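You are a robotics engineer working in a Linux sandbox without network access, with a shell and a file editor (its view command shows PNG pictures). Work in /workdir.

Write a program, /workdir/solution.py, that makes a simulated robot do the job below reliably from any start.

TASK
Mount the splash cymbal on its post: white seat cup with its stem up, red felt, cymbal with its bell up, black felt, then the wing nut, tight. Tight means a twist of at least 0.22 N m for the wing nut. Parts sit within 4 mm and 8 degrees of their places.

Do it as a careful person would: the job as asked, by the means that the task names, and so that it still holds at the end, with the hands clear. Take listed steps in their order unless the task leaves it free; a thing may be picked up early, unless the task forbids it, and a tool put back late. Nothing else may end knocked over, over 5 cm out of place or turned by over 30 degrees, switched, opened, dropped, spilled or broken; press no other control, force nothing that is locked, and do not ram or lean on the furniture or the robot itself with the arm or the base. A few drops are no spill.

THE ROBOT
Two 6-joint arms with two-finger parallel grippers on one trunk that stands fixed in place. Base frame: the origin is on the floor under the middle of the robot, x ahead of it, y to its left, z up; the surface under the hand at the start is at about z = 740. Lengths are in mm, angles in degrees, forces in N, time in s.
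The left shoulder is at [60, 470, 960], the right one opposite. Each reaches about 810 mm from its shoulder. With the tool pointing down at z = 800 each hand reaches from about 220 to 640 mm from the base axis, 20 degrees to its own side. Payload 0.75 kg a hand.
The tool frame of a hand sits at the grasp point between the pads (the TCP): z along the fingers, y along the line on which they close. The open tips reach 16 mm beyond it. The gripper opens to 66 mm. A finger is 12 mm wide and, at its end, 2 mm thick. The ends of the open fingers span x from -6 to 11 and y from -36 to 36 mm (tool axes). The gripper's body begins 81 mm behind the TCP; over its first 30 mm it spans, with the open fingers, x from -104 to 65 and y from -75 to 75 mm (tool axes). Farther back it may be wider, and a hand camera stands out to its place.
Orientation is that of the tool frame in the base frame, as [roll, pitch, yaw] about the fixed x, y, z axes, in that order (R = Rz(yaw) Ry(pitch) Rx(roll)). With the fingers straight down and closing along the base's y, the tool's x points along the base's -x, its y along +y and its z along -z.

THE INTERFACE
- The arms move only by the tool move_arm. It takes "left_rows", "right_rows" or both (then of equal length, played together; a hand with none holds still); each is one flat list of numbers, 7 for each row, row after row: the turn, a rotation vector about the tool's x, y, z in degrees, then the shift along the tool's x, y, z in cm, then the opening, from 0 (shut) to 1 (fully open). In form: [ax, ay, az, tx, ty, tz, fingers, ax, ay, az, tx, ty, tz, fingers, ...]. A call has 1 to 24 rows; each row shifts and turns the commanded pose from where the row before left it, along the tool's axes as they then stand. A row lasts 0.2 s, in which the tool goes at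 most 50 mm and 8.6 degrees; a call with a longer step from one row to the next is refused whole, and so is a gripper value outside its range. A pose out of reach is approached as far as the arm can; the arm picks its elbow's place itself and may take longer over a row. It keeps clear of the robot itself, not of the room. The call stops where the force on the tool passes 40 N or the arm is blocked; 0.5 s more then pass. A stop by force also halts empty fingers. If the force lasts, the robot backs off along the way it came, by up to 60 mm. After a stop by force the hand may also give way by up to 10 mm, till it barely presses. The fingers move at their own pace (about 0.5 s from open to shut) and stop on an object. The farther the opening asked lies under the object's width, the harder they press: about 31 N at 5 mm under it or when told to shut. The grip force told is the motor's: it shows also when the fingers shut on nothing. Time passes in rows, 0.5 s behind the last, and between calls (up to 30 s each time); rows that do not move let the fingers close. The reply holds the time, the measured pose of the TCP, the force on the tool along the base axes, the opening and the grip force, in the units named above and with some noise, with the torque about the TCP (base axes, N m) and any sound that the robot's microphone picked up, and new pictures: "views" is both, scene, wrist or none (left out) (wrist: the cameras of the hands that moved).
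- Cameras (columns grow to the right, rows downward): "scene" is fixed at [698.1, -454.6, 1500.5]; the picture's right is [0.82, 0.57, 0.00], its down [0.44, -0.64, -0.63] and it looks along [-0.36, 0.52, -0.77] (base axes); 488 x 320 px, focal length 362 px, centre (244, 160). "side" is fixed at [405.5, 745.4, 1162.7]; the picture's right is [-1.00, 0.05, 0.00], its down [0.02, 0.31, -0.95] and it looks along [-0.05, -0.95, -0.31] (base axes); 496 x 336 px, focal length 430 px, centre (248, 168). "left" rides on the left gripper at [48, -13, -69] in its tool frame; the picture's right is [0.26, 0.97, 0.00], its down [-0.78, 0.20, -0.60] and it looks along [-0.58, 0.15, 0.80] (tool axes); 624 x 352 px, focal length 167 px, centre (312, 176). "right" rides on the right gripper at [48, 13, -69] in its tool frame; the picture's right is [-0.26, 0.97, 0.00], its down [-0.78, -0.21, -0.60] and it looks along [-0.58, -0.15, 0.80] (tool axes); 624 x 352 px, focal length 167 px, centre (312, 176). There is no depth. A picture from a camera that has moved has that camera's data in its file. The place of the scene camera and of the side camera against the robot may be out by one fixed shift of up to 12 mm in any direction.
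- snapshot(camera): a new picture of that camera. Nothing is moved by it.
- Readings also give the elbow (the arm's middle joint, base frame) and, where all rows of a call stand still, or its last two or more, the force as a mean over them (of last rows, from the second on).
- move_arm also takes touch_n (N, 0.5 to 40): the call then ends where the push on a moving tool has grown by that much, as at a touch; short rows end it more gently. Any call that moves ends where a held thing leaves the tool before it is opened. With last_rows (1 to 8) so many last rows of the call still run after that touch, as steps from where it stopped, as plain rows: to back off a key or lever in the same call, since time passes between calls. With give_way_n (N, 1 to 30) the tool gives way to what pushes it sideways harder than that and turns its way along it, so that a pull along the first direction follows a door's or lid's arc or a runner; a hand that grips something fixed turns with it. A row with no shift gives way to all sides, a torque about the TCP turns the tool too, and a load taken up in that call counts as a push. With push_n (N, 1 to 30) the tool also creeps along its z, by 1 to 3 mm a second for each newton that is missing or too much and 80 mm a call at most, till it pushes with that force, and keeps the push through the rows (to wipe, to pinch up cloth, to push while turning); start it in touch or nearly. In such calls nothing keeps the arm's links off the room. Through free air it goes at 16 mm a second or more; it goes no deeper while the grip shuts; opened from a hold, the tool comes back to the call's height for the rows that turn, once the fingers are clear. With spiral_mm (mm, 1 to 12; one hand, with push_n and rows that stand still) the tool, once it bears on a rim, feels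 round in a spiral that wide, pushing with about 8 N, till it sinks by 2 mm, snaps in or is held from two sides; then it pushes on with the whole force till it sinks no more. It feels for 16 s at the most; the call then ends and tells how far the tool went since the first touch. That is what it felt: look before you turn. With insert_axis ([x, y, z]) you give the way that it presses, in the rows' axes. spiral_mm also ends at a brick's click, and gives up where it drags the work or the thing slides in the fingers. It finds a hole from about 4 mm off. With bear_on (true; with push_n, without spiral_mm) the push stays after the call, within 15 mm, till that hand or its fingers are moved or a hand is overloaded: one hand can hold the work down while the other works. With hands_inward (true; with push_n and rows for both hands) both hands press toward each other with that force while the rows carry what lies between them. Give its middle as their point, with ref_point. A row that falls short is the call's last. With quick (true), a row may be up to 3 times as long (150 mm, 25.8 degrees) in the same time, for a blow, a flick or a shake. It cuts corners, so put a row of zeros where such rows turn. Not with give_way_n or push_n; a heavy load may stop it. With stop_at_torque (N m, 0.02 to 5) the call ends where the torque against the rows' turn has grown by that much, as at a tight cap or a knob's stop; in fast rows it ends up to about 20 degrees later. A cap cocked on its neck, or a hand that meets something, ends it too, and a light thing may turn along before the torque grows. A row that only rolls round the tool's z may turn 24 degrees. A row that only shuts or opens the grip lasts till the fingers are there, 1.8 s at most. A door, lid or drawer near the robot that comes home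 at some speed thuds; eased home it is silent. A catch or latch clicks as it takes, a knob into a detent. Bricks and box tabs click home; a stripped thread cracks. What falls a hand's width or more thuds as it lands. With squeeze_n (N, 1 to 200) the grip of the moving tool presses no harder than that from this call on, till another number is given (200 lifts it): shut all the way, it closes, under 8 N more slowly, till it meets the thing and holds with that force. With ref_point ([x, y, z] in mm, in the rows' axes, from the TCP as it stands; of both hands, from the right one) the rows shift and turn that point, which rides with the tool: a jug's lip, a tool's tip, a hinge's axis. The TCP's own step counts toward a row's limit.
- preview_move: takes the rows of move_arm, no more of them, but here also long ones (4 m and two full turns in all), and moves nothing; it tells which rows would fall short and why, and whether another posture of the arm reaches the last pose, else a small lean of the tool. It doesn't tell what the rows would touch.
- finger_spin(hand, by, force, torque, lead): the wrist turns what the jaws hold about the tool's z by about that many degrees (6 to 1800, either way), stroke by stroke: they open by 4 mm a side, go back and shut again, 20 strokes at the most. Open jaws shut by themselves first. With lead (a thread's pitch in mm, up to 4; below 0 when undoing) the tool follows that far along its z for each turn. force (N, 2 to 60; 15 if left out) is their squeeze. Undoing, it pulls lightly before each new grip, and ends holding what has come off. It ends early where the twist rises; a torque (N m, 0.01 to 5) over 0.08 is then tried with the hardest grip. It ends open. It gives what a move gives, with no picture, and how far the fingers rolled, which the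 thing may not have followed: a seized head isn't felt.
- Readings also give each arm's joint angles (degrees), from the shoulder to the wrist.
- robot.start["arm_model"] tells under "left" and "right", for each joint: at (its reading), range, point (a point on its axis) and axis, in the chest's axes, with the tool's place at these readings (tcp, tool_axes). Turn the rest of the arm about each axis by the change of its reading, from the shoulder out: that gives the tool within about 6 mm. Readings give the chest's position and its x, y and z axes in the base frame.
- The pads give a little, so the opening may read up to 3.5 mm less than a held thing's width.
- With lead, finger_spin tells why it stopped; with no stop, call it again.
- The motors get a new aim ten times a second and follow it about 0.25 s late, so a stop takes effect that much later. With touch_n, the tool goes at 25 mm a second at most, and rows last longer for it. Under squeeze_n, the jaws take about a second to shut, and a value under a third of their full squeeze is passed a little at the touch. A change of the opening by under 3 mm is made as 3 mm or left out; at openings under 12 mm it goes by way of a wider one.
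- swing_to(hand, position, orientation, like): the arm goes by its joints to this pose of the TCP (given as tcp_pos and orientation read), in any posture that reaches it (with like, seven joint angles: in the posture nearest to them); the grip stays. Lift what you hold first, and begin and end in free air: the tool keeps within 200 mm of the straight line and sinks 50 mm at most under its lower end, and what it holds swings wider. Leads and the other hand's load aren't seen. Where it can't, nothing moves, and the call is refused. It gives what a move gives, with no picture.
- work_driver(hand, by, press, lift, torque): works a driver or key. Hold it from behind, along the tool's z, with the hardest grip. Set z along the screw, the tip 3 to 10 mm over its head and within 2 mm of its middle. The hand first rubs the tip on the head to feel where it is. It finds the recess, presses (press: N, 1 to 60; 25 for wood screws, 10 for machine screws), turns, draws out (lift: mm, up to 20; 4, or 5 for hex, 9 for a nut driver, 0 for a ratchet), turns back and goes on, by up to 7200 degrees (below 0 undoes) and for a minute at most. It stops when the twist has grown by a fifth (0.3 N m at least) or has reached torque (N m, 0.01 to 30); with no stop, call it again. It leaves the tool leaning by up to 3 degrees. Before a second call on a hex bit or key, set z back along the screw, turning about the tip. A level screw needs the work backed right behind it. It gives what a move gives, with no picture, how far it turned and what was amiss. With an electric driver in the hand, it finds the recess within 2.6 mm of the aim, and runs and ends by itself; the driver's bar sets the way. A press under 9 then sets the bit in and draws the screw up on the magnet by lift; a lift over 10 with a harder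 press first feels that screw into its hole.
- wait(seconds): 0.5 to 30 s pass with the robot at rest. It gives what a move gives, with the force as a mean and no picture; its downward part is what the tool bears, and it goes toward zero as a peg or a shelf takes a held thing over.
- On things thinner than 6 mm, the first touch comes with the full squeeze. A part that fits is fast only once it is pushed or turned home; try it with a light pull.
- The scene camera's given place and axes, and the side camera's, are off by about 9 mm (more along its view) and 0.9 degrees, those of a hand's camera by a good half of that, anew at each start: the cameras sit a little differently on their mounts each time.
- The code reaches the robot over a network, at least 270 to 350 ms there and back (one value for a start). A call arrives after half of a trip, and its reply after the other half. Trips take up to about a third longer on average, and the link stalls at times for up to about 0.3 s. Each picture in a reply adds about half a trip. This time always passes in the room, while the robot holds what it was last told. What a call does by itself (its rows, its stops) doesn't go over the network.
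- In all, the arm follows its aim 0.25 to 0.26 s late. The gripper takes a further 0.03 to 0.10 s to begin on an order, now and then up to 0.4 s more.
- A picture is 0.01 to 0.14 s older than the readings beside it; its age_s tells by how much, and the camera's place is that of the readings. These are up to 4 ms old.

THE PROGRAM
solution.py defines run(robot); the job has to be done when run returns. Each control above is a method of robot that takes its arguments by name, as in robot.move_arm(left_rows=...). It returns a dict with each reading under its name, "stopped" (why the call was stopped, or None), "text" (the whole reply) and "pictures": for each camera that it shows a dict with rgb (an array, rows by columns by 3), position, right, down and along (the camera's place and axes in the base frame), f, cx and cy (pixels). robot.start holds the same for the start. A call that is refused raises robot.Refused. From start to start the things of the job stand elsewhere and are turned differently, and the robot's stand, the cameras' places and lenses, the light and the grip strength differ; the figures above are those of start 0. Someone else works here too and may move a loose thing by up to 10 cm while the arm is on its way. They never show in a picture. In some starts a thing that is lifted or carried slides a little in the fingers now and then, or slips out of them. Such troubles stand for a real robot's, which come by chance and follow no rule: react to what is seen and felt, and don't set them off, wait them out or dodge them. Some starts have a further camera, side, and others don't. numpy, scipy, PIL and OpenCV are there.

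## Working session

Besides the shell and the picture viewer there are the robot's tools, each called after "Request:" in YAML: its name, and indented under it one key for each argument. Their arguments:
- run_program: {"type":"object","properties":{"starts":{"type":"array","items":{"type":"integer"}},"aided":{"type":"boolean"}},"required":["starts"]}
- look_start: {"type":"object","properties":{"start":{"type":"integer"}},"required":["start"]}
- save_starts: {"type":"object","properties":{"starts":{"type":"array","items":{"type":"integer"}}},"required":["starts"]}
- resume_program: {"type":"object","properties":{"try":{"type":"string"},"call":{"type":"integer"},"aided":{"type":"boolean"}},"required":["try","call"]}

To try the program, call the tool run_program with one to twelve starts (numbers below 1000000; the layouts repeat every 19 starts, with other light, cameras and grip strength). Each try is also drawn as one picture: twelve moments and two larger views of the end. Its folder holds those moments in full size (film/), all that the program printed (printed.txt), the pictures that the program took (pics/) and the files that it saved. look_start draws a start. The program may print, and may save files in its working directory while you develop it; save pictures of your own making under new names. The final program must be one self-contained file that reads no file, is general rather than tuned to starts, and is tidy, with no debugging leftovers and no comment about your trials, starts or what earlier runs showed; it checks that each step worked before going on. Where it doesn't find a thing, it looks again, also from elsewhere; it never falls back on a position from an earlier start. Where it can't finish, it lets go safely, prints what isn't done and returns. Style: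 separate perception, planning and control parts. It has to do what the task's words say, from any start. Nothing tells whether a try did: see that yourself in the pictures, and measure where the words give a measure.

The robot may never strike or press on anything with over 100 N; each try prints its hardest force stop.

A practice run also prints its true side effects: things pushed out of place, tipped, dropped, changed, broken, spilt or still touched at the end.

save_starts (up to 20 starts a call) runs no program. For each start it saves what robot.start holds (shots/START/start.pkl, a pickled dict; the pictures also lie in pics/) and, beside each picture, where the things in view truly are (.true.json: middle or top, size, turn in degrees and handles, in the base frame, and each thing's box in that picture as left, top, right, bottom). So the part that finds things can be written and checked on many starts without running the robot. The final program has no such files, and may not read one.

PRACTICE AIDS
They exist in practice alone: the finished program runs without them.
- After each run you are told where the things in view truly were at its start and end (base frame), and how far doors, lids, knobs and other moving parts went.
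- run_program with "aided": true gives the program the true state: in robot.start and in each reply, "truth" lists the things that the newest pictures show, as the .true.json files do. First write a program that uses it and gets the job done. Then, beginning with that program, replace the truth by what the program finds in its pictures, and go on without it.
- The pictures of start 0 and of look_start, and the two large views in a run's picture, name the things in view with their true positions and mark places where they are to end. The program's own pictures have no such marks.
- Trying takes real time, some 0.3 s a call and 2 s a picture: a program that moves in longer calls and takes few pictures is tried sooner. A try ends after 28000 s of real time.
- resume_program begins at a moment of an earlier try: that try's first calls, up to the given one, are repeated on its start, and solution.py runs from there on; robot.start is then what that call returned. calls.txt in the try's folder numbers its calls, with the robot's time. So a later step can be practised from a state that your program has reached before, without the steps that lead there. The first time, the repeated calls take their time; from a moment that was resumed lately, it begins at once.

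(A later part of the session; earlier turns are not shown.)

```bash
cd /workdir; ls; ls src dev runs; wc -l src/*; cat src/e_job.py
```

```text
d.sh
dev
mk.sh
pics
postpos.py
posts.json
rs.sh
runs
shots
solution.py
src
src_old
start0
survey.py
v
dev:
body.py
cal1.py
cal2.py
cal3.py
cov.py
e1.py
e10.py
e11.py
e12.py
e13.py
e14.py
e15.py
e2.py
e3.py
e4.py
e5.py
e6.py
e7.py
e8.py
e9.py
fing.py
fit.py
fr.py
fr2.py
harness.py
harness_old.py
ld.py
lib.py
lv.py
m1.py
m2.py
m3.py
maps.py
n1.py
off.py
pl.py
pl2.py
pl3.py
prim.py
pv.py
sg.py
sub.py
sw.py
t1.py
t2.py
t3.py
t4.py
t5.py
t6.py
t7.py
view.py
x1.py

runs:
002_start0
003_start0
003_start10
003_start6
004_start10
005_start5
006_start0
007_start0
008_start0
009_start10
010_start10
011_start10
012_start10
013_start10
014_start29
015_start10
016_start29
017_start29
018_start29
019_start29
020_start29
021_start29
022_start29
023_start38
023_start39
023_start40
023_start41
023_start42
023_start43
023_start44
023_start45
023_start46
023_start47
024_start48
024_start49
024_start50
024_start51
024_start52
024_start53
024_start54
024_start55
024_start56
025_start10
026_start0
026_start10
026_start2
026_start5
027_start0
028_start0
029_start0
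029_start1
029_start2
029_start3
029_start4
029_start6
030_start1
031_start1
032_start1

src:
a_geometry.py
b1_shapes.py
b2_pictures.py
b3_world.py
c_planning.py
d_control.py
e_job.py
  204 src/a_geometry.py
  122 src/b1_shapes.py
  324 src/b2_pictures.py
  250 src/b3_world.py
  352 src/c_planning.py
  145 src/d_control.py
  491 src/e_job.py
 1888 total


class Cell:
    """Both arms with what is known of the room: travelling, looking and searching."""

    PARKING = (320, 450, 1090)
    # For the left hand, and mirrored for the right: its place, its tilt, and the way its camera faces.
    SURVEY = [(360, 300, 1050, 5, 25), (400, 130, 1050, 15, -5), (400, 90, 1042, 8, 95),
              (470, 140, 1045, 10, -20), (400, 90, 1042, 8, -100), (335, -20, 1042, 17, -25)]
    SEARCH = [(x, y) for y in (0, -150, 150, -300, 300) for x in (400, 550)]

    def __init__(self, robot):
        chest = np.round(robot.start["chest position"], -1)
        self.world = World({side: Kinematics(robot.start["arm_model"][side], chest) for side in SIDES})
        self.arms = {side: Arm(robot, side, self.world) for side in SIDES}
        self.height_map = HeightMap()
        self.parked = {}
        for side, mirror in zip(SIDES, (1, -1)):
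            T = pose(hand_axes(0), np.multiply(self.PARKING, [1, mirror, 1]))
            self.parked[side] = min(self.world.kinematics[side].postures(T), key=lambda q: abs(q[3]))

    def room(self, *without):
        """The room with the idle arm parked."""
        return Room(self.world, self.height_map, self.world.things(without), self.parked)

    def room_now(self, *without):
        return Room(self.world, self.height_map, self.world.things(without),
                    {side: arm.q for side, arm in self.arms.items()})

    def other(self, arm):
        return self.arms[SIDES[arm.side == "left"]]

    # ---- travelling

    def _swing(self, arm, goal, extras=()):
        for q in self.room_now().furnished(list(extras)).route(arm.side, arm.q, goal, arm.opening):
            arm.swing(q)

    def park(self, arm, extras=()):
        if abs(arm.q - self.parked[arm.side]).max() > 6:
            self._swing(arm, self.parked[arm.side], extras)

    def travel(self, arm, path, extras=()):
        """Bring a hand to the start of a path. The other arm makes way, unless it holds the extras."""
        if not extras:
            self.park(self.other(arm))
        self._swing(arm, self.room().posture(arm.side, path), extras)

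    def rise(self, arm, height=165):
        """Lift the finger tips to this height over the table."""
        lift = TABLE + height - apply(arm.pose, TIP)[2]
        if lift > 5:
            arm.line(self.room().raised(arm.side, arm.pose, lift), 14)

    # ---- looking

    def look(self, arm, hidden_by=()):
        """A view, learnt from, and for each landmark in it whether it is there."""
        view = arm.photograph()
        for shape, T in hidden_by:
            view.cover(apply(T, shape.corners), 6)
        return view, self.world.observe(view)

    def look_at(self, target, distance, sides=SIDES, used=None):
        """A view of the target from a pose other than the used ones, to which it is added."""
        used = [] if used is None else used
        mounts = {side: arm.mount for side, arm in self.arms.items()}
        side, T = self.room().viewpoint(sides, mounts, target, distance, (25, 35, 45, 55), used)
        used.append(T)
        self.travel(self.arms[side], [T])
        self.arms[side].grip(FULL_OPENING)
        return self.look(self.arms[side])[0]

    def survey(self):
        """Look over the whole table: find the round things, the free room, and the errors of the arms."""
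        world, views = self.world, []
        for side, mirror in zip(SIDES, (1, -1)):
            for x, y, z, tilt, facing in self.SURVEY:
                point = np.array([x, y * mirror, z])
                heading = heading_of(point - world.kinematics[side].shoulder)
                self.travel(self.arms[side], [pose(hand_axes(heading, tilt, heading - facing * mirror), point)])
                views.append(self.arms[side].photograph())
        anywhere = np.array(list(product(range(250, 700, 6), range(-440, 440, 6))), float)
        for name in (POST, CYMBAL, RED, BLACK, CUP):
            world.find(name, views, anywhere)
        for view in views:
            world.observe(view)
        self.height_map.carve([world.aim(view) for view in views], world.things())
        return views

    def inspect(self, name, sides=SIDES):
        """Look at a thing from near and note how it lies; forget it if it is not there."""
        world, shape = self.world, SHAPES[name]
        middle = apply(world.place(name), shape.middle)
        view = self.look_at(middle, 130 + 1.8 * shape.radius, sides)
        if not world.recognise(name, view, [shift([*middle[:2], 0]) @ T for T in attitudes(name, True)], 16):
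            world.forget(name)
        return name in world.attitudes

    def locate(self, name, views=(), near=None):
        """Make sure of where a thing is: by its known place, the views, round the place near, or all over."""
        world, used, places = self.world, [], self.height_map.table_places()
        targets = [near] * (0 if near is None else 3) + self.SEARCH
        for _ in range(2 * len(targets)):
            if name in world.attitudes or world.find(name, views, places, fallen=True):
                places = places[norm(places - apply(world.place(name), SHAPES[name].middle)[:2]) > 25]
                if self.inspect(name):
                    return self.height_map.carve([], world.things())
            elif targets:
                views = [self.look_at(np.r_[targets.pop(0)[:2], TABLE], 230 + 1.5 * SHAPES[name].radius, used=used)]
            else:
                break
        raise Deadlock(f"the {name} was not found")

    def confirm(self, name, arm):
        """Look at a thing that the hand is about to take; a setback if it has gone."""
        view, there = self.look(arm)
        if not self.world.is_landmark(name):
            place = self.world.place(name)
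            middle = apply(place, SHAPES[name].middle)
            poses = [turn_about(middle, Z * angle) @ place for angle in range(-12, 13, 4)]
            there[name] = self.world.recognise(name, view, poses, 7)
        if not there.get(name, True):
            raise Setback(f"the {name} is no longer where it was")


# ======================================================================================
# The job
# ======================================================================================

@dataclass
class Load:
    """A part in a hand: its pose in the tool frame, and the hand's pose where it was taken."""
    name: str
    arm: Arm
    grasp: Grasp
    held: np.ndarray
    home: np.ndarray

    @property
    def pose(self):
        return self.arm.pose @ self.held

    @property
    def gripped(self):
        return self.arm.opening > 0.6 * self.grasp.width


class Job(Cell):
    """The steps of the job. Each takes a part's name and tells whether it is done."""

    ATTEMPTS = 10

    def __init__(self, robot):
        super().__init__(robot)
        self.load = None
        self.reserved = []
        self.last_at = {}
        self.tight = False

    def run(self):
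        self.find_all(self.survey())
        self.clear_way()
        for name in PARTS:
            self.persist(name, {CYMBAL: self.mount_cymbal, NUT: self.fasten}.get(name, self.mount))

    def unfinished(self):
        return [f"{name} not mounted" for name in PARTS if name not in self.world.on_post] + \
            ["wing nut not tight"] * (not self.tight)

    def find_all(self, views):
        for name in (POST, *PARTS):
            if name not in self.world.attitudes:
                self.locate(name, views)
        self.world.tie(REST, CYMBAL, shift(Z * TABLE), 1.0)

    def persist(self, name, step):
        """Repeat a step until it is done, finding its part anew after setbacks."""
        for _ in range(self.ATTEMPTS):
            try:
                if name not in self.world.attitudes:
                    self.find_again(name)
                self.last_at[name] = self.world.place(name)[:3, 3]
                if step(name):
                    return
            except Setback as setback:
                print(f"{name}: {setback}; trying again")
                self.world.forget(name)
                self.let_go()
        raise Deadlock(f"the {name} could not be handled")

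    def find_again(self, name):
        near, seat = self.last_at.get(name), self.seat(name)[:3, 3]
        by_the_post = near is not None and norm((near - seat)[:2]) < 30
        if not (by_the_post and self.sits(name, self.look_at(seat, 110 + 1.8 * SHAPES[name].radius))):
            self.locate(name, near=near)

    def let_go(self):
        """Put back whatever is held, and lift the hands clear."""
        load, self.load = self.load, None
        if load and load.gripped:
            self.rise(load.arm)
            self.lower(load.arm, shift(2 * Z) @ load.home)
            load.arm.grip(load.grasp.opening)
        elif load:
            self.last_at[load.name] = load.pose[:3, 3]
        for arm in self.arms.values():
            self.rise(arm)
            arm.grip(FULL_OPENING)

    # ---- the post

    def seat(self, name, height=None):
        return shift([*self.world.place(POST)[:2, 3], TABLE + (SEATS[name] if height is None else height)])

    def stack_under(self, name):
        return [(SHAPES[POST], self.world.place(POST))] + \
            [(SHAPES[under], self.seat(under)) for under in PARTS[:PARTS.index(name)]]

    def sits(self, name, view):
        """Whether the view shows the part on the post, at its seat or, the nut, anywhere on its thread."""
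        seat, others = self.seat(name), self.world.things([name])
        if name == CYMBAL:
            T, share = fit_cymbal(view, seat, others)
            seen = share > 0.4 and norm(apply(T, HOLE) - apply(seat, HOLE)) < 6
        else:
            score, T = find_on_post(name, view, seat, others) or (0, seat)
            seen = score > 0.6 * RECOGNISED[name] and (name == NUT or T[2, 3] < seat[2, 3] + 3.5)
        if seen:
            self.world.stack(name, T if name == NUT or angle_between(T[:3, 2], Z) > 2.5 and name == CYMBAL else seat)
        return seen

    # ---- the small parts

    def plan(self, name):
        at_post = self.room(POST, *PARTS[:PARTS.index(name) + 1])
        reserved = self.reserved if name in (BLACK, NUT) and CYMBAL not in self.world.on_post else []
        move = plan_part(name, self.world.place(name), self.seat(name), self.room(name),
                         at_post.furnished(self.stack_under(name)), at_post, reserved)
        if move.cost > HOPELESS:
            raise Setback("it lies where no hand can take it")
        return move

    def make_ready(self, name):
        """Bring a part a move nearer to standing where it can be taken for mounting."""
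        move = self.plan(name)
        if not move.mounts:
            self.put_down(self.take(name, move), move.goal)
        return move.mounts

    def mount(self, name):
        if name not in self.world.on_post:
            move = self.plan(name)
            (self.put_on if move.mounts else self.put_down)(self.take(name, move), move.goal)
        return name in self.world.on_post

    def take(self, name, move):
        world, room, grasp = self.world, self.room(), move.grasp
        arm, spin = self.arms[grasp.side], inv(world.place(name)) @ move.start
        hand = lambda height: room.raised(arm.side, world.place(name) @ spin @ grasp.hand, height)
        self.travel(arm, [hand(height) for height in (150, 45, 0)])
        arm.grip(grasp.opening)
        self.confirm(name, arm)
        for height, pace in ((50, 12), (15, 6)):
            arm.line(hand(height), pace)
            self.confirm(name, arm)
        arm.settle(hand(15), 2.5)
        if not arm.line(hand(0), 4, free=False) or gap(hand(0), arm.pose)[5] > 5:
            raise Setback("the fingers did not get down")
        home, held = arm.pose, inv(arm.pose) @ world.place(name) @ spin
        held[1, 3] = inv(grasp.hand)[1, 3]
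        arm.grip(0, squeeze_n=4 if name in FELTS else 200)
        if abs(arm.opening - grasp.width) > 7:
            arm.grip(grasp.opening)
            raise Setback("the grip missed")
        world.forget(name)
        self.load = Load(name, arm, grasp, held, home)
        arm.line(room.raised(arm.side, home, 40), 10)
        self.see_load()
        self.rise(arm)
        return self.load

    def see_load(self):
        """Measure how the part sits in the fingers; a setback if it is gone."""
        load = self.load
        shape = shape_in_hand(load.name, load.arm.opening)
        view = self.look(load.arm, [(shape, load.pose)])[0]
        T, share = fit_in_hand(view, shape, load.pose, self.world.things())
        if not load.gripped:
            raise Setback("it slipped out of the fingers")
        if share > 0.4:
            load.held = inv(load.arm.pose) @ T

    def lower(self, arm, goal):
        """Bring a hand down to a goal on the table."""
        path = [self.room().raised(arm.side, goal, height) for height in (150, 20, 0)]
        self.travel(arm, path)
        arm.line(path[1])
        arm.line(goal, 3, free=False)

    def put_down(self, load, goal):
        self.lower(load.arm, shift(0.5 * Z) @ goal @ inv(load.held))
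        if not load.gripped:
            raise Setback("it slipped out of the fingers")
        load.arm.grip(load.grasp.opening)
        self.load = None
        self.last_at[load.name] = goal[:3, 3]
        self.world.put(load.name, pose(p=[*apply(goal, SHAPES[load.name].middle)[:2], TABLE]), 5)
        self.rise(load.arm)
        self.inspect(load.name)

    def put_on(self, load, goal):
        """Thread the part onto the rod, lower it to its seat, let go and see that it sits there."""
        name, arm, spin = load.name, load.arm, pose(goal[:3, :3])
        over = lambda height, aside=(0, 0, 0): shift(aside) @ self.seat(name, height) @ spin @ inv(load.held)
        height = lambda: load.pose[2, 3] - TABLE
        self.travel(arm, [over(152), over(SEATS[name])])
        entered = 107 if name in FELTS else 113
        for aside in [(0, 0, 0), (0, 0, 0), *ring(2.5, 0, 4)]:
            arm.line(over(132), 6)
            self.see_load()
            arm.line(over(123, aside), 3)
            arm.settle(over(123, aside))
            arm.line(over(entered, aside), 2.5, free=False)
            if name == NUT or name == CUP and height() > entered + 2.5:
                arm.seek(5, 4)
            self.see_load()
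            if height() < entered + 2.5 and norm(gap(load.pose, self.seat(name))[3:5]) < 3.5:
                break
        else:
            raise Setback("it would not go onto the rod")
        for stop in () if name == NUT else (98, SEATS[name] + 1):
            arm.line(over(stop), 3, free=False)
            if name == CUP and height() > stop + 2.5:
                arm.seek(5, 4)
        arm.grip(load.grasp.opening)
        self.load, self.last_at[name] = None, goal[:3, 3]
        self.rise(arm, 150)
        if not self.sits(name, self.look(arm)[0]):
            raise Setback("it does not sit on the post")

    # ---- the cymbal

    def plan_cymbal(self, *ignored):
        rest = [(SHAPES[REST], self.world.place(REST))]
        return plan_cymbal(self.world.place(CYMBAL), self.seat(CYMBAL)[:3, 3],
                           self.room(POST, REST, *PARTS[:3], *ignored), self.stack_under(CYMBAL), rest)

    def clear_way(self):
        """Stand the last two parts up, out of the way of the hand that will take the cymbal."""
        grip, freer = self.plan_cymbal(NUT), self.plan_cymbal(NUT, BLACK)
        self.reserved = (freer if freer.cost + EXTRA_MOVE < grip.cost else grip).corridor(self.world.place(CYMBAL))
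        for name in (NUT, BLACK):
            self.persist(name, self.make_ready)

    def mount_cymbal(self, name):
        world = self.world
        if name in world.on_post:
            return True
        for other in (BLACK, NUT):
            self.locate(other, near=self.last_at[other])
        grip = self.plan_cymbal()
        if grip.cost > self.plan_cymbal(NUT, BLACK).cost + 2 * EXTRA_MOVE:
            self.clear_way()
            grip = self.plan_cymbal()
        if grip.cost > HOPELESS:
            raise Setback("it lies where no hand can take it")
        arm = self.arms[grip.side]
        if self.inspect(name, [grip.side]):
            world.tie(REST, CYMBAL, shift(Z * TABLE), 1.0)
            self.pinch(arm, grip)
            self.hang(arm, grip)
        return name in world.on_post

    def pinch(self, arm, grip):
        """Take the cymbal off its rest and carry it over the post."""
        world, post = self.world, self.seat(CYMBAL)[:3, 3]
        approach = lambda: grip.approach(world.place(CYMBAL))
        self.travel(arm, grip.whole_way(world.place(CYMBAL), post))
        arm.grip(grip.OPENING)
        for stage, pace in ((1, 12), (2, 5)):
            self.confirm(CYMBAL, arm)
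            arm.line(approach()[stage], pace)
        self.look(arm)
        arm.settle(approach()[2], 2.5)
        arm.line(approach()[3], 5, free=False)
        place = world.place(CYMBAL)
        world.forget(CYMBAL)
        arm.grip(0, squeeze_n=8)
        arm.line(grip.hand(place[:3, 3], grip.taking, grip.DEPTH, 68, 8), 3, free=False)
        arm.grip(0, squeeze_n=200)
        carry = grip.carry(place, post)
        arm.line(carry[0], 6)
        arm.line(carry[-1], 14)

    def hang(self, arm, grip):
        """Lower the cymbal onto the post under the eye of the other hand's camera."""
        world, watcher, shape = self.world, self.other(arm), SHAPES[CYMBAL]
        held = grip.held()
        self.last_at[CYMBAL] = self.seat(CYMBAL)[:3, 3]
        extras = [(shape, arm.pose @ held)]
        room = self.room_now().furnished(extras)
        T = room.viewpoint([watcher.side], {watcher.side: watcher.mount}, self.seat(CYMBAL, 85)[:3, 3], 260, (42, 50, 58))[1]
        self.travel(watcher, [T], extras)
        R = arm.pose[:3, :3]
        over = lambda height: hand_at(self.seat(CYMBAL, height)[:3, 3], R, apply(held, HOLE))

        def see():
            view = self.look(watcher, [(shape, arm.pose @ held)])[0]
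            T, share = fit_cymbal(view, arm.pose @ held, [(finger_shape(arm.opening), arm.pose)] + world.things())
            if share < 0.4:
                raise Setback("it is not in the fingers")
            return inv(arm.pose) @ T

        held = see()
        arm.line(over(132), 6)
        held = see()
        arm.line(over(122), 3)
        for height in (108, 100, 94):
            arm.line(over(height), 3, free=False)
            held = see()
        arm.grip(grip.RELEASE)
        for T in grip.release(self.seat(CYMBAL)[:3, 3])[2:]:
            arm.line(T, 6)
        if not self.sits(CYMBAL, self.look(watcher, [(shape, self.seat(CYMBAL))])[0]):
            raise Setback("it does not sit on its felt")
        self.park(watcher)

    # ---- the nut

    def fasten(self, name):
        if self.mount(name):
            self.tighten()
        return self.tight

    def see_nut(self, arm):
        """The heading of the nut's wings and the middle of its underside."""
        if not self.sits(NUT, self.look(arm)[0]):
            raise Setback("it is not on the rod")
        return heading_of(self.world.place(NUT)[:3, 0]), self.world.place(NUT)[:3, 3]

    def tighten(self):
        """Turn the nut stroke by stroke until it stays put under a measured twist."""
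        nut = self.last_at[NUT] = self.world.place(NUT)[:3, 3]
        orbit = plan_orbit(nut, self.room(NUT, POST, CUP, RED, BLACK))
        arm = self.arms[orbit.side]
        self.travel(arm, [shift(45 * Z) @ orbit.hand(nut, orbit.middle, False), *orbit.sweep(nut)])
        arm.grip(FULL_OPENING)
        wings, nut = self.see_nut(arm)
        arm.line(orbit.hand(nut, orbit.middle, True), 6)
        stalls = proofs = 0
        for _ in range(70):
            start, by_wings = orbit.next_stroke(wings)
            arm.follow(orbit.arc(nut, orbit.heading(arm.pose), start, by_wings, 8))
            arm.settle(orbit.hand(nut, start, by_wings), 2)
            resisted = self.stroke(arm, orbit, nut, start, by_wings, 0.3 if stalls else 0.5)
            before, (wings, nut) = wings, self.see_nut(arm)
            stayed = abs(wrap(wings - before, 180)) < 5
            stalls, proofs = stayed * (stalls + 1), stayed * (proofs + resisted)
            if stalls >= 3 and proofs and nut[2] < TABLE + SEATS[NUT] + 3:
                self.tight = True
                return
            if stalls > 6:
                break
        raise Deadlock("the nut does not get tight")

    def stroke(self, arm, orbit, nut, start, by_wings, torque):
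        """Grip the nut, turn it clockwise and let go; True if its resistance reached the torque."""
        arm.grip(0, squeeze_n=200)
        width, end, resisted = arm.opening, orbit.middle - orbit.span, False
        snug = nut[2] < TABLE + SEATS[NUT] + 2
        headings = np.linspace(start, end, 2 + snug * int((start - end) / 24))
        for first, last in zip(headings, headings[1:]) if abs(width - (45.5 if by_wings else 20.5)) < 4 else ():
            arc = orbit.arc(nut, first, last, by_wings, 3 if snug else 6)
            resisted = not arm.follow(arc, free=False, stop_at_torque=torque) and "torque" in arm.stopped
            if arm.stopped or norm(gap(arc[-1], arm.pose)[3:]) > 6 or abs(arm.opening - width) > 2:
                arm.relax()
                break
        arm.grip(FULL_OPENING)
        return resisted


def run(robot):
    job = Job(robot)
    try:
        job.run()
    except (Deadlock, Setback, robot.Refused) as problem:
        print(f"Stopped: {problem}. Not done: {', '.join(job.unfinished())}.")
    job.let_go()
    for arm in job.arms.values():
        job.park(arm)
```

```bash
cd /workdir; cat src/d_control.py; cat src/c_planning.py
```

```text
# ======================================================================================
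# Control
# ======================================================================================

class Setback(Exception):
    """A step went wrong in a way that is worth another attempt."""


class Deadlock(Exception):
    """The job cannot be finished."""


class Arm:
    """Moves one arm. Goals are true poses of the fingers; the joints' sag and friction are allowed for."""

    def __init__(self, robot, side, world):
        self.robot, self.side, self.world = robot, side, world
        self.kinematics = world.kinematics[side]
        self._note(robot.start)
        picture = Picture(robot.start["pictures"][side])
        self.camera_as_read = inv(self.read) @ picture.pose
        self.mount = inv(find_fingers(picture, self.read, self.opening)[0]) @ picture.pose
        self.extra_sag = np.zeros(6)
        self.aim = self.q - self._sag(self.q)
        self.fingers = 1.0

    def _note(self, reply):
        value = lambda key: np.array(reply[f"{self.side}_{key}"], float)
        self.read = pose(Rotation.from_euler("xyz", value("orientation"), degrees=True).as_matrix(), value("tcp_pos"))
        self.q = self.kinematics.inverse(self.read, value("joint angles")[Kinematics.JOINTS])
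        self.opening = float(value("opening"))
        self.force, self.torque = value("contact_force"), value("ft_torque")
        self.stopped = reply.get("stopped")

    @property
    def pose(self):
        return self.world.true_pose(self.side, self.read, self.q)

    def _send(self, rows, **options):
        """Play rows of turn and shift; False if the robot stopped them."""
        for first in range(0, len(rows), 24):
            flat = [float(x) for row in rows[first:first + 24] for x in (*row, self.fingers)]
            self._note(self.robot.move_arm(**{f"{self.side}_rows": flat}, views="none", **options))
            if self.stopped:
                self.aim = self.q.copy()
                return False
        return True

    def _play(self, aims, **options):
        """Command these joint angles one after another."""
        rows, last = [], self.kinematics.forward(self.aim)
        for aim in aims:
            T = self.kinematics.forward(aim)
            turn, move = rotvec(last[:3, :3].T @ T[:3, :3]), apply(inv(last), T[:3, 3])
            count = int(max(norm(move) / 48, norm(turn) / 8.4)) + 1
            rows += [np.r_[turn / count, rot(-turn * i / count) @ move / count / 10] for i in range(count)]
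            last = T
        self.aim = aims[-1]
        return self._send(rows, **options)

    def _command(self, aim):
        aim = np.clip(aim, *self.kinematics.range.T)
        T = self.kinematics.forward(aim)
        self._note(self.robot.swing_to(
            hand=self.side, position=T[:3, 3].tolist(), like=np.insert(aim, 2, 0).tolist(),
            orientation=Rotation.from_matrix(T[:3, :3]).as_euler("xyz", degrees=True).tolist()))
        self.aim = self.q.copy() if self.stopped else aim

    def _sag(self, q):
        shoulder, elbow = self.kinematics.gravity(q)[:2]
        return self.extra_sag + [0, 0.15 + 0.175 * shoulder, 0.09 * elbow, 0, 0, 0]

    def _friction(self, q):
        """By how much friction makes the joints trail their aims."""
        return np.array([0.16, 0.45 + 0.105 * abs(self.kinematics.gravity(q)[0]), 0.42, 0.2, 0.25, 0.22])

    def _learn_sag(self, travel):
        surprise = self.q - self.aim - self._sag(self.q) + self._friction(self.q) * np.sign(travel)
        self.extra_sag += 0.4 * (abs(travel) > 0.5) * np.clip(surprise, -0.4, 0.4)

    def relax(self):
        """Stay here and press on nothing."""
        self._command(self.q - self._sag(self.q))

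    def swing(self, q):
        """Go through free air to the joint angles q, straight in the joints; a refused swing is halved."""
        travel = q - self.q
        try:
            self._command(q - self._sag(q) + self._friction(q) * np.tanh(travel / 0.1))
        except self.robot.Refused:
            if abs(travel).max() < 8:
                raise Setback("a swing was refused") from None
            self.swing(q - travel / 2)
            return self.swing(q)
        if self.stopped:
            raise Setback(self.stopped)
        self._learn_sag(travel)

    def follow(self, poses, free=True, **options):
        """Pass through the poses, a row for each; False if stopped, which in free air is a setback."""
        path = [self.q]
        for T in poses:
            path.append(self.world.reading_for(self.side, T, path[-1]))
        lead, aims = np.clip((self.aim + self._sag(self.q) - self.q) / self._friction(self.q), -1, 1), []
        for before, q in zip(path, path[1:]):
            lead = np.clip(lead + (q - before) / 0.06, -1, 1)
            aims.append(np.clip(q - self._sag(q) + lead * self._friction(q), *self.kinematics.range.T))
        arrived = self._play(aims, **options)
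        if free and not arrived:
            raise Setback(self.stopped)
        if free:
            self._learn_sag(np.trunc(lead) * abs(path[-1] - path[0]))
        return arrived

    def settle(self, goal, tolerance=1.5):
        """In free air near the goal, make up for what the hand is still off."""
        for _ in range(2):
            if norm(gap(self.pose, goal)[3:]) > tolerance:
                miss = self.q - self.world.reading_for(self.side, goal, self.q)
                self.extra_sag += 0.7 * np.clip(miss, -0.6, 0.6)
                self.follow([goal] * 2)

    def line(self, goal, pace=12.0, **options):
        """Go straight to the goal, by about pace mm a row."""
        step = gap(self.pose, goal)
        count = int(max(norm(step[3:]), 3 * norm(step[:3])) / pace) + 1
        return self.follow(between(self.pose, goal, np.arange(1, count + 1) / count), **options)

    def seek(self, push, width):
        """Press down and feel round for a hole."""
        self._send([np.zeros(6)] * 4, push_n=push, spiral_mm=width, insert_axis=(-self.pose[2, :3]).tolist())
        self.relax()

    def grip(self, opening, **options):
        self.fingers = float(np.clip(opening / FULL_OPENING, 0, 1))
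        self._send([np.zeros(6)], **options)

    def photograph(self):
        """A view from the hand; the readings are brought up to date with it."""
        data = self.robot.snapshot(camera=self.side)["pictures"][self.side]
        self.read = camera_pose(data) @ inv(self.camera_as_read)
        self.q = self.kinematics.inverse(self.read, self.q)
        return self.world.aim(View(data, self.side, self.read, self.q, self.opening, self.mount))


# ======================================================================================
# Planning: room for the hand, and the cost of its poses
# ======================================================================================

# Points between the pads in the tool frame: at their ends, where they grip small parts, and deeper.
TIP, GRIP, DEEP = np.array([(3.2, 0, 16), (3.2, 0, 13), (3.2, 0, 9)])
HOPELESS = 80.0


def hand_points(opening):
    """Points on the fingers, and points on the gripper's body, camera and wrist."""
    depths, bulges = (0, 8, 16, 28, 40, 50, 60, 75), (2, 5.5, 9, 14, 21, 35, 42, 42)
    finger = [(x, y, 16 - depth) for depth, bulge in zip(depths, bulges)
              for x in (-1.7 - 0.36 * depth, 8 + 0.24 * depth) for y in (0, bulge)]
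    rail = product((-27, -9, 9, 27), np.linspace(-76, 76, 9), (-74, -100))
    housing = product((-50, -78, -106), (-24, 0, 24), (-94, -136))
    camera = [(x, y, z) for x, z in ((44, -70), (55, -63), (66, -78), (52, -89)) for y in (-23, 0, 23)]
    wrist = [ring(40, z, 12) for z in (-125, -150, -175, -200, -235)]
    return np.vstack(both_fingers(finger, opening)), np.vstack([*rail, *housing, *camera, *wrist])


def penalty(margin, least, ample):
    """Nothing for an ample margin, 4 for the least that is good, and steeply more below that."""
    short = np.clip((ample - margin) / (ample - least), 0, 1.6)
    return 4 * np.maximum(short ** 2, short ** 12)


class Room:
    """What a hand has to keep clear of: the height map, things (shape, pose) and the other arm."""

    def __init__(self, world, height_map, things, postures):
        self.world, self.height_map, self.things, self.postures = world, height_map, things, postures
        self.columns = []
        for shape, T in things:
            if upright(T):
                self.columns += [(T[:2, 3], max(radius, 8), T[2, 3] + top) for radius, top in shape.columns]
            else:
                corners, middle = apply(T, shape.corners), apply(T, shape.middle)[:2]
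                self.columns.append((middle, norm(corners[:, :2] - middle).max(), corners[:, 2].max()))

    def furnished(self, things):
        return Room(self.world, self.height_map, self.things + things, self.postures)

    def clearance(self, side, points):
        distance = self.height_map.clearance(points)
        x, y, z = np.moveaxis(points, -1, 0)
        for (cx, cy), radius, top in self.columns:
            beside, over = np.hypot(x - cx, y - cy) - radius, z - top
            distance = np.minimum(distance, np.maximum(beside, over))
        other = SIDES[side == "left"]
        tool, joints, _ = self.world.kinematics[other].chain(self.postures[other])
        balls = [(apply(tool, [-15, 0, -110]), 135), (tool[:3, 3], 70),
                 *((centre, 75) for centre in np.linspace(joints[4], joints[2], 4))]
        for centre, radius in balls:
            distance = np.minimum(distance, norm(points - centre) - radius)
        return distance

    def crowding(self, side, poses, opening):
        """The cost of the hand's nearness to things at the poses; only the fingers may reach the table."""
        fingers, body = hand_points(opening)
        points = np.vstack([fingers, body]) @ np.swapaxes(poses[..., :3, :3], -1, -2) + poses[..., None, :3, 3]
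        clearance = self.clearance(side, points)
        return (penalty(clearance[..., :len(fingers)].min(-1), 4, 16)
                + penalty(clearance[..., len(fingers):].min(-1), 7, 30)
                + penalty(points[..., len(fingers):, 2].min(-1) - TABLE, 7, 16))

    def strain(self, side, paths):
        """The cost to the arm of paths (..., poses, 4, 4), for either bend of its wrist."""
        arm, poses = self.world.kinematics[side], self.world.nominal(side, paths)
        q = arm.postures(poses) - self.world.joint_offsets(side)
        cost = (penalty(arm.slack(poses), 9, 36) + penalty(arm.leeway(q), 1.5, 12)
                + penalty(arm.leeway(q, slice(3, 6)), 9, 25) + penalty(abs(q[..., 4]), 10, 30))
        return cost.max(-1) + 10 * HOPELESS * (abs(np.diff(q, axis=-2)) > 100).any((-1, -2))

    def cost(self, side, paths, opening):
        cost = self.strain(side, paths).min(0)
        possible = cost < HOPELESS
        cost[possible] += self.crowding(side, paths[possible], opening).max(-1)
        return np.where(possible, cost, 100 * HOPELESS)

    def posture(self, side, path):
        """The joint angles at the first pose from which the whole path is easiest."""
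        near = self.world.kinematics[side].postures(path[0])[np.argmin(self.strain(side, np.array(path)))]
        return self.world.reading_for(side, path[0], near)

    def raised(self, side, T, height):
        """T lifted by the height and, higher up, drawn toward the shoulder to stay in reach."""
        inward = unit((self.world.kinematics[side].shoulder - T[:3, 3]) * [1, 1, 0])
        return shift(Z * height + inward * 0.25 * max(height - 60, 0)) @ T

    def route(self, side, start, goal, opening):
        """Joint angles to pass through from start to goal: the lowest way that has room to spare."""
        arm, points = self.world.kinematics[side], np.vstack([*hand_points(opening), ring(30, 30, 8)])

        def margin(q):
            at = apply(self.world.true_pose(side, arm.forward(q), q), points)
            return min(self.clearance(side, at).min(), at[:, 2].min() - TABLE - 25)

        def lifted(q, height):
            T = self.raised(side, arm.forward(q), height)
            inward = unit((arm.shoulder - T[:3, 3]) * [1, 1, 0]) * 0.5 * height
            return np.clip(arm.inverse(shift(inward) @ T, q), *(arm.range + [3, -3]).T)

        enough, ways = min(30, margin(start), margin(goal)) - 3, []
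        for height in (0, 50, 110, 180, 260):
            stops = [lifted(start, height), lifted(goal, height), goal] if height else [goal]
            legs = [np.linspace(a, b, 3 + int(abs(b - a).max() / 8)) for a, b in zip([start, *stops], stops)]
            ways.append((min(map(margin, np.vstack(legs))), stops))
            if ways[-1][0] >= enough:
                break
        return max(ways, key=lambda way: way[0])[1]

    def viewpoint(self, sides, mounts, target, distance, slopes, used=()):
        """The arm and the pose from which its camera has the target in free view, unlike the used poses."""
        options = []
        for side, slope, heading in product(sides, slopes, range(0, 360, 15)):
            R = hand_axes(heading, slope - 12)
            sight = hand_axes(heading, slope)[:, 2]
            T = hand_at(target - distance * sight, R, mounts[side][:3, 3])
            hidden = self.clearance(side, target - np.outer(np.linspace(0.4, 1, 12) * distance, sight)).min() < 0
            again = sum(norm(T[:3, 3] - before[:3, 3]) < 110 for before in used)
            options.append((self.cost(side, T[None, None], FULL_OPENING)[0] + 6 * hidden + 8 * again, side, T))
        return min(options, key=lambda option: option[0])[1:]


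# ======================================================================================
# Planning: how to take a part and where to put it
# ======================================================================================

@dataclass
class Grasp:
    """The hand's pose in the part's frame, the opening to approach with, and the part's width there."""
    side: str
    hand: np.ndarray
    opening: float
    width: float
    cost: float = 0.0


@dataclass
class Move:
    """A part goes from start to goal (its poses) in one grasp; cost includes the moves to follow."""
    cost: float
    grasp: Grasp
    start: np.ndarray
    goal: np.ndarray
    mounts: bool


SPINS = np.array([turn(Z * angle) for angle in range(0, 360, 10)])
RIGHTING = 80.0
EXTRA_MOVE = 5.0


def top_grasps(name):
    """Grasps of a standing part: the nut by its boss, the others by their rim, the cup also by its stem."""
    holds = {CUP: [(1.2, 60, 37, 0), (19, 36, 11, 4)], NUT: [(3, 45, 20, 0)]}.get(name, [(2.5, 58, 33, 0)])
    grasps = []
    for side, tilt, hold in product(SIDES, (-34, -26, -16, 0, 8, 15, 22, 28, 34, 39, 44, 49, 54, 59), holds):
        lowest, opening, width, cost = hold
        height = lowest + 3 * np.cos(np.radians(tilt)) + 4.85 * abs(np.sin(np.radians(tilt)))
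        hand = hand_at(Z * height, hand_axes(0, tilt), GRIP)
        grasps.append(Grasp(side, hand, opening, width, cost + (tilt / 40) ** 2))
    return grasps


def side_grasps(name):
    """Grasps of a lying part: square across it, which can stand it up, and others that only carry it."""
    into_part = inv(SHAPES[name].resting(TIPPED[name]))[:3, :3]
    across = (Z * 20.5, GRIP - 2 * Z, 64, 45.5) if name == NUT else (Z * 5, DEEP, 60, 36)
    by_ends = (Z * 7 + into_part[:, 2] * 2, GRIP, 32, 13)
    square, others = [], []
    for side, tilt, roll in product(SIDES, (-36, -18, 0, 18, 26, 34, 38, 42, 46), (0, 180)):
        def grasp(heading, point, on_tool, opening, width, cost):
            return Grasp(side, hand_at(point, into_part @ hand_axes(heading, tilt, roll), on_tool), opening, width, cost)

        square.append(grasp(90, *across, 0.5))
        others += [grasp(90 + skew, *across, 6.0) for skew in (-10, 10)]
        others += [grasp(skew, *by_ends, 4.0 + abs(skew) / 4) for skew in (-15, 0, 15) if name != CUP and abs(tilt) < 40]
    return square, others


def grasp_costs(room, grasps, places):
    """The cost of each grasp (first axis) at each of the part's poses."""
    return np.array([room.cost(grasp.side, (places @ grasp.hand)[..., None, :, :], grasp.opening) + grasp.cost / 2
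                     for grasp in grasps])


def free_spots(room, count=8):
    """The roomiest places on the table, well apart, for a part to be put down."""
    places = np.array([(x, y, TABLE + 6) for x in range(310, 500, 15) for y in range(-270, 330, 15)], float)
    roominess = np.minimum(*(room.clearance(side, places) for side in SIDES))
    worth = np.minimum(roominess, 110) - abs(places[:, 1]) / 8 - abs(places[:, 0] - 380) / 8 - 200 * (roominess < 50)
    spots = []
    while len(spots) < count and (not spots or worth.max() > -100):
        spots.append(places[np.argmax(worth)])
        worth[norm(places - spots[-1]) < 65] = -np.inf
    return np.array([[shift([x, y, TABLE])] for x, y, _ in spots])


def best_move(grasps, taking, starts, putting, goals, mounts=False):
    """The cheapest move, given each grasp's costs at each of the starts and at each of the goals."""
    costs = taking.min(1)[:, None] + putting.reshape(len(grasps), -1) + EXTRA_MOVE * (not mounts)
    g, goal = np.unravel_index(np.argmin(costs), costs.shape)
    return Move(costs.min(), grasps[g], starts[np.argmin(taking[g])], goals.reshape(-1, 4, 4)[goal], mounts)


def plan_part(name, place, seat, now, at_last, at_post, reserved):
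    """The first move of the cheapest way from the part's place onto the post.

    The part may first be put down elsewhere or stood up, in the room as it is now; at_last is the
    room in which it is taken for mounting, and at_post that room without the post's stack. Till then
    it has to keep out of the reserved spaces (shape, pose).
    """
    shape, tops, moves, spare = SHAPES[name], top_grasps(name), [], at_last.furnished(reserved)
    stride = len(SPINS) // 2 if name == NUT else 1
    on_post = grasp_costs(at_post, tops, seat @ SPINS)
    if upright(place):
        starts = place @ SPINS[::stride]
        overhang = penalty(spare.clearance(SIDES[0], place[:3, 3] + 20 * Z) - shape.radius, 2, 10)
        moves.append(best_move(tops, grasp_costs(at_last, tops, starts) + overhang, starts, on_post, seat @ SPINS, True))
        if moves[0].cost < EXTRA_MOVE + 2:
            return moves[0]
    standing = free_spots(spare) @ SPINS
    onward = (grasp_costs(at_last, tops, standing) + on_post.min(1)[:, None, None]).min(0)
    onward = np.min([np.roll(onward, k, 1) for k in range(0, len(SPINS), stride)], axis=0)
    if upright(place):
        putting = grasp_costs(now, tops, standing) + onward
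        moves.append(best_move(tops, grasp_costs(now, tops, starts), starts, putting, standing))
    else:
        (square, others), starts = side_grasps(name), place[None]
        leaning, lying = (standing @ shape.resting(TIPPED[name] - angle) for angle in (RIGHTING, 0))
        righting = grasp_costs(now, square, leaning) + onward
        moves.append(best_move(square, grasp_costs(now, square, starts), starts, righting, leaning))
        if moves[0].cost > 2 * EXTRA_MOVE + 2:
            grasps = sorted(square + others, key=lambda grasp: grasp_costs(now, [grasp], starts).min())[:16]
            onward = (grasp_costs(now, square, lying) + righting.min((1, 2), keepdims=True)).min(0) + EXTRA_MOVE
            putting = grasp_costs(now, grasps, lying) + onward
            moves.append(best_move(grasps, grasp_costs(now, grasps, starts), starts, putting, lying))
    return min(moves, key=lambda move: move.cost)


# ======================================================================================
# Planning: the cymbal, and the strokes on the nut
# ======================================================================================

@dataclass
class RimGrip:
    """The cymbal is pinched at its rim by a nearly level hand, one finger over it and one under."""
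    side: str
    roll: float
    taking: float
    placing: float
    cost: float = 0.0

    OPENING, RELEASE, DEPTH, PITCH, CARRY = 32.0, 48.0, 45.0, 21.0, 178.0

    def hand(self, centre, heading, radius, height, pitch=0.0):
        """The hand with its tips at this distance from the centre and this height over the table."""
        tips = np.r_[centre[:2], TABLE + height] - radius * direction(heading)
        return hand_at(tips, hand_axes(heading, 90 - pitch, self.roll), TIP)

    def held(self):
        """The cymbal's usual pose in the tool frame: it droops by the slope of its cone."""
        level = hand_axes(0, 90, self.roll)
        return pose(level.T @ rot(Y * 10.5), TIP + level.T @ [self.DEPTH - 1.5, 0, -16.5])

    def approach(self, place):
        """Poses from high beside the cymbal to the pinch."""
        rim = place[2, 3] - TABLE
        return [self.hand(place[:3, 3], self.taking, radius, rim + height, self.PITCH)
                for radius, height in ((105, 115), (100, 28), (88, 4), (self.DEPTH, 3.5))]

    def carry(self, place, post):
        ends = self.hand(place[:3, 3], self.taking, self.DEPTH, self.CARRY), \
            self.hand(post, self.placing, self.DEPTH, self.CARRY)
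        return list(between(*ends, np.linspace(0, 1, 5)))

    def release(self, post):
        """Poses from the cymbal's seat outward and up."""
        return [self.hand(post, self.placing, radius, height)
                for radius, height in ((self.DEPTH, 90), (70, 90), (92, 90), (100, self.CARRY))]

    def whole_way(self, place, post):
        return self.approach(place) + self.carry(place, post) + self.release(post)

    def corridor(self, place):
        """The spaces (shape, pose) in which the hand comes close to the table."""
        space = Shape(None, [cylinder(45, 0, 40)])
        return [(space, shift(np.r_[place[:2, 3], TABLE] - radius * direction(self.taking))) for radius in (110, 160, 210)]


def plan_cymbal(place, post, room, stack, rest):
    """The best grip; room lacks the cymbal, the post's stack and the rest (lists of things)."""
    at_rest, at_post, on_the_way = room.furnished(stack), room.furnished(rest), room.furnished(stack + rest)
    options, headings = [], range(-180, 180, 5)
    for side, roll in product(SIDES, (-90, 90)):
        grips = [RimGrip(side, roll, heading, heading) for heading in headings]
        taking = at_rest.cost(side, np.array([grip.approach(place) for grip in grips]), RimGrip.OPENING)
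        placing = at_post.cost(side, np.array([grip.release(post) for grip in grips]), RimGrip.RELEASE)
        for i, j in product(np.argsort(taking)[:6], np.argsort(placing)[:6]):
            grip = RimGrip(side, roll, headings[i], headings[j])
            grip.cost = (taking[i] + placing[j] + room.strain(side, np.array(grip.whole_way(place, post))).min()
                         + on_the_way.crowding(side, np.array(grip.carry(place, post)), 2).max()
                         + abs(wrap(grip.taking - grip.placing)) / 90)
            options.append(grip)
    return min(options, key=lambda grip: grip.cost)


@dataclass
class Orbit:
    """The tilted hand circles the rod between the headings middle + span and middle - span."""
    side: str
    tilt: float
    middle: float
    span: float

    def hand(self, nut, heading, by_wings):
        """The hand that holds the nut (the middle of its underside) by its wing tips or by its boss."""
        height, on_tool = (20.5, DEEP) if by_wings else (10.5, GRIP)
        return hand_at(nut + Z * height, hand_axes(heading, self.tilt), on_tool)

    def arc(self, nut, start, end, by_wings, pace):
        count = int(abs(end - start) / pace) + 1
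        return [self.hand(nut, heading, by_wings) for heading in np.linspace(start, end, count + 1)[1:]]

    def heading(self, hand):
        return self.middle + wrap(heading_of(hand[:3, 1]) - 90 - self.middle)

    def sweep(self, nut):
        return [self.hand(nut, self.middle + offset, True) for offset in np.linspace(self.span, -self.span, 7)]

    def next_stroke(self, wings):
        """The heading at which the longest stroke begins, and whether it takes the nut by its wing tips."""
        options = []
        for by_wings, lead, lag in ((True, 8, 0), (False, 35, 18)):
            first = self.middle + self.span
            aligned = first + lead - (first + lead - wings - 90 * by_wings) % 180
            options.append((min(first, aligned + lag), by_wings))
        return max(options)


def plan_orbit(nut, room):
    options = []
    for side, tilt, offset, span in product(SIDES, range(8, 50, 3), range(-20, 21, 10), (37, 46)):
        radial = heading_of(nut - room.world.kinematics[side].shoulder)
        orbit = Orbit(side, tilt, radial + offset, span)
        cost = room.cost(side, np.array([orbit.sweep(nut)]), FULL_OPENING)[0] + (tilt / 30) ** 2 - span / 15
        options.append((cost, orbit))
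    return min(options, key=lambda option: option[0])[1]
```

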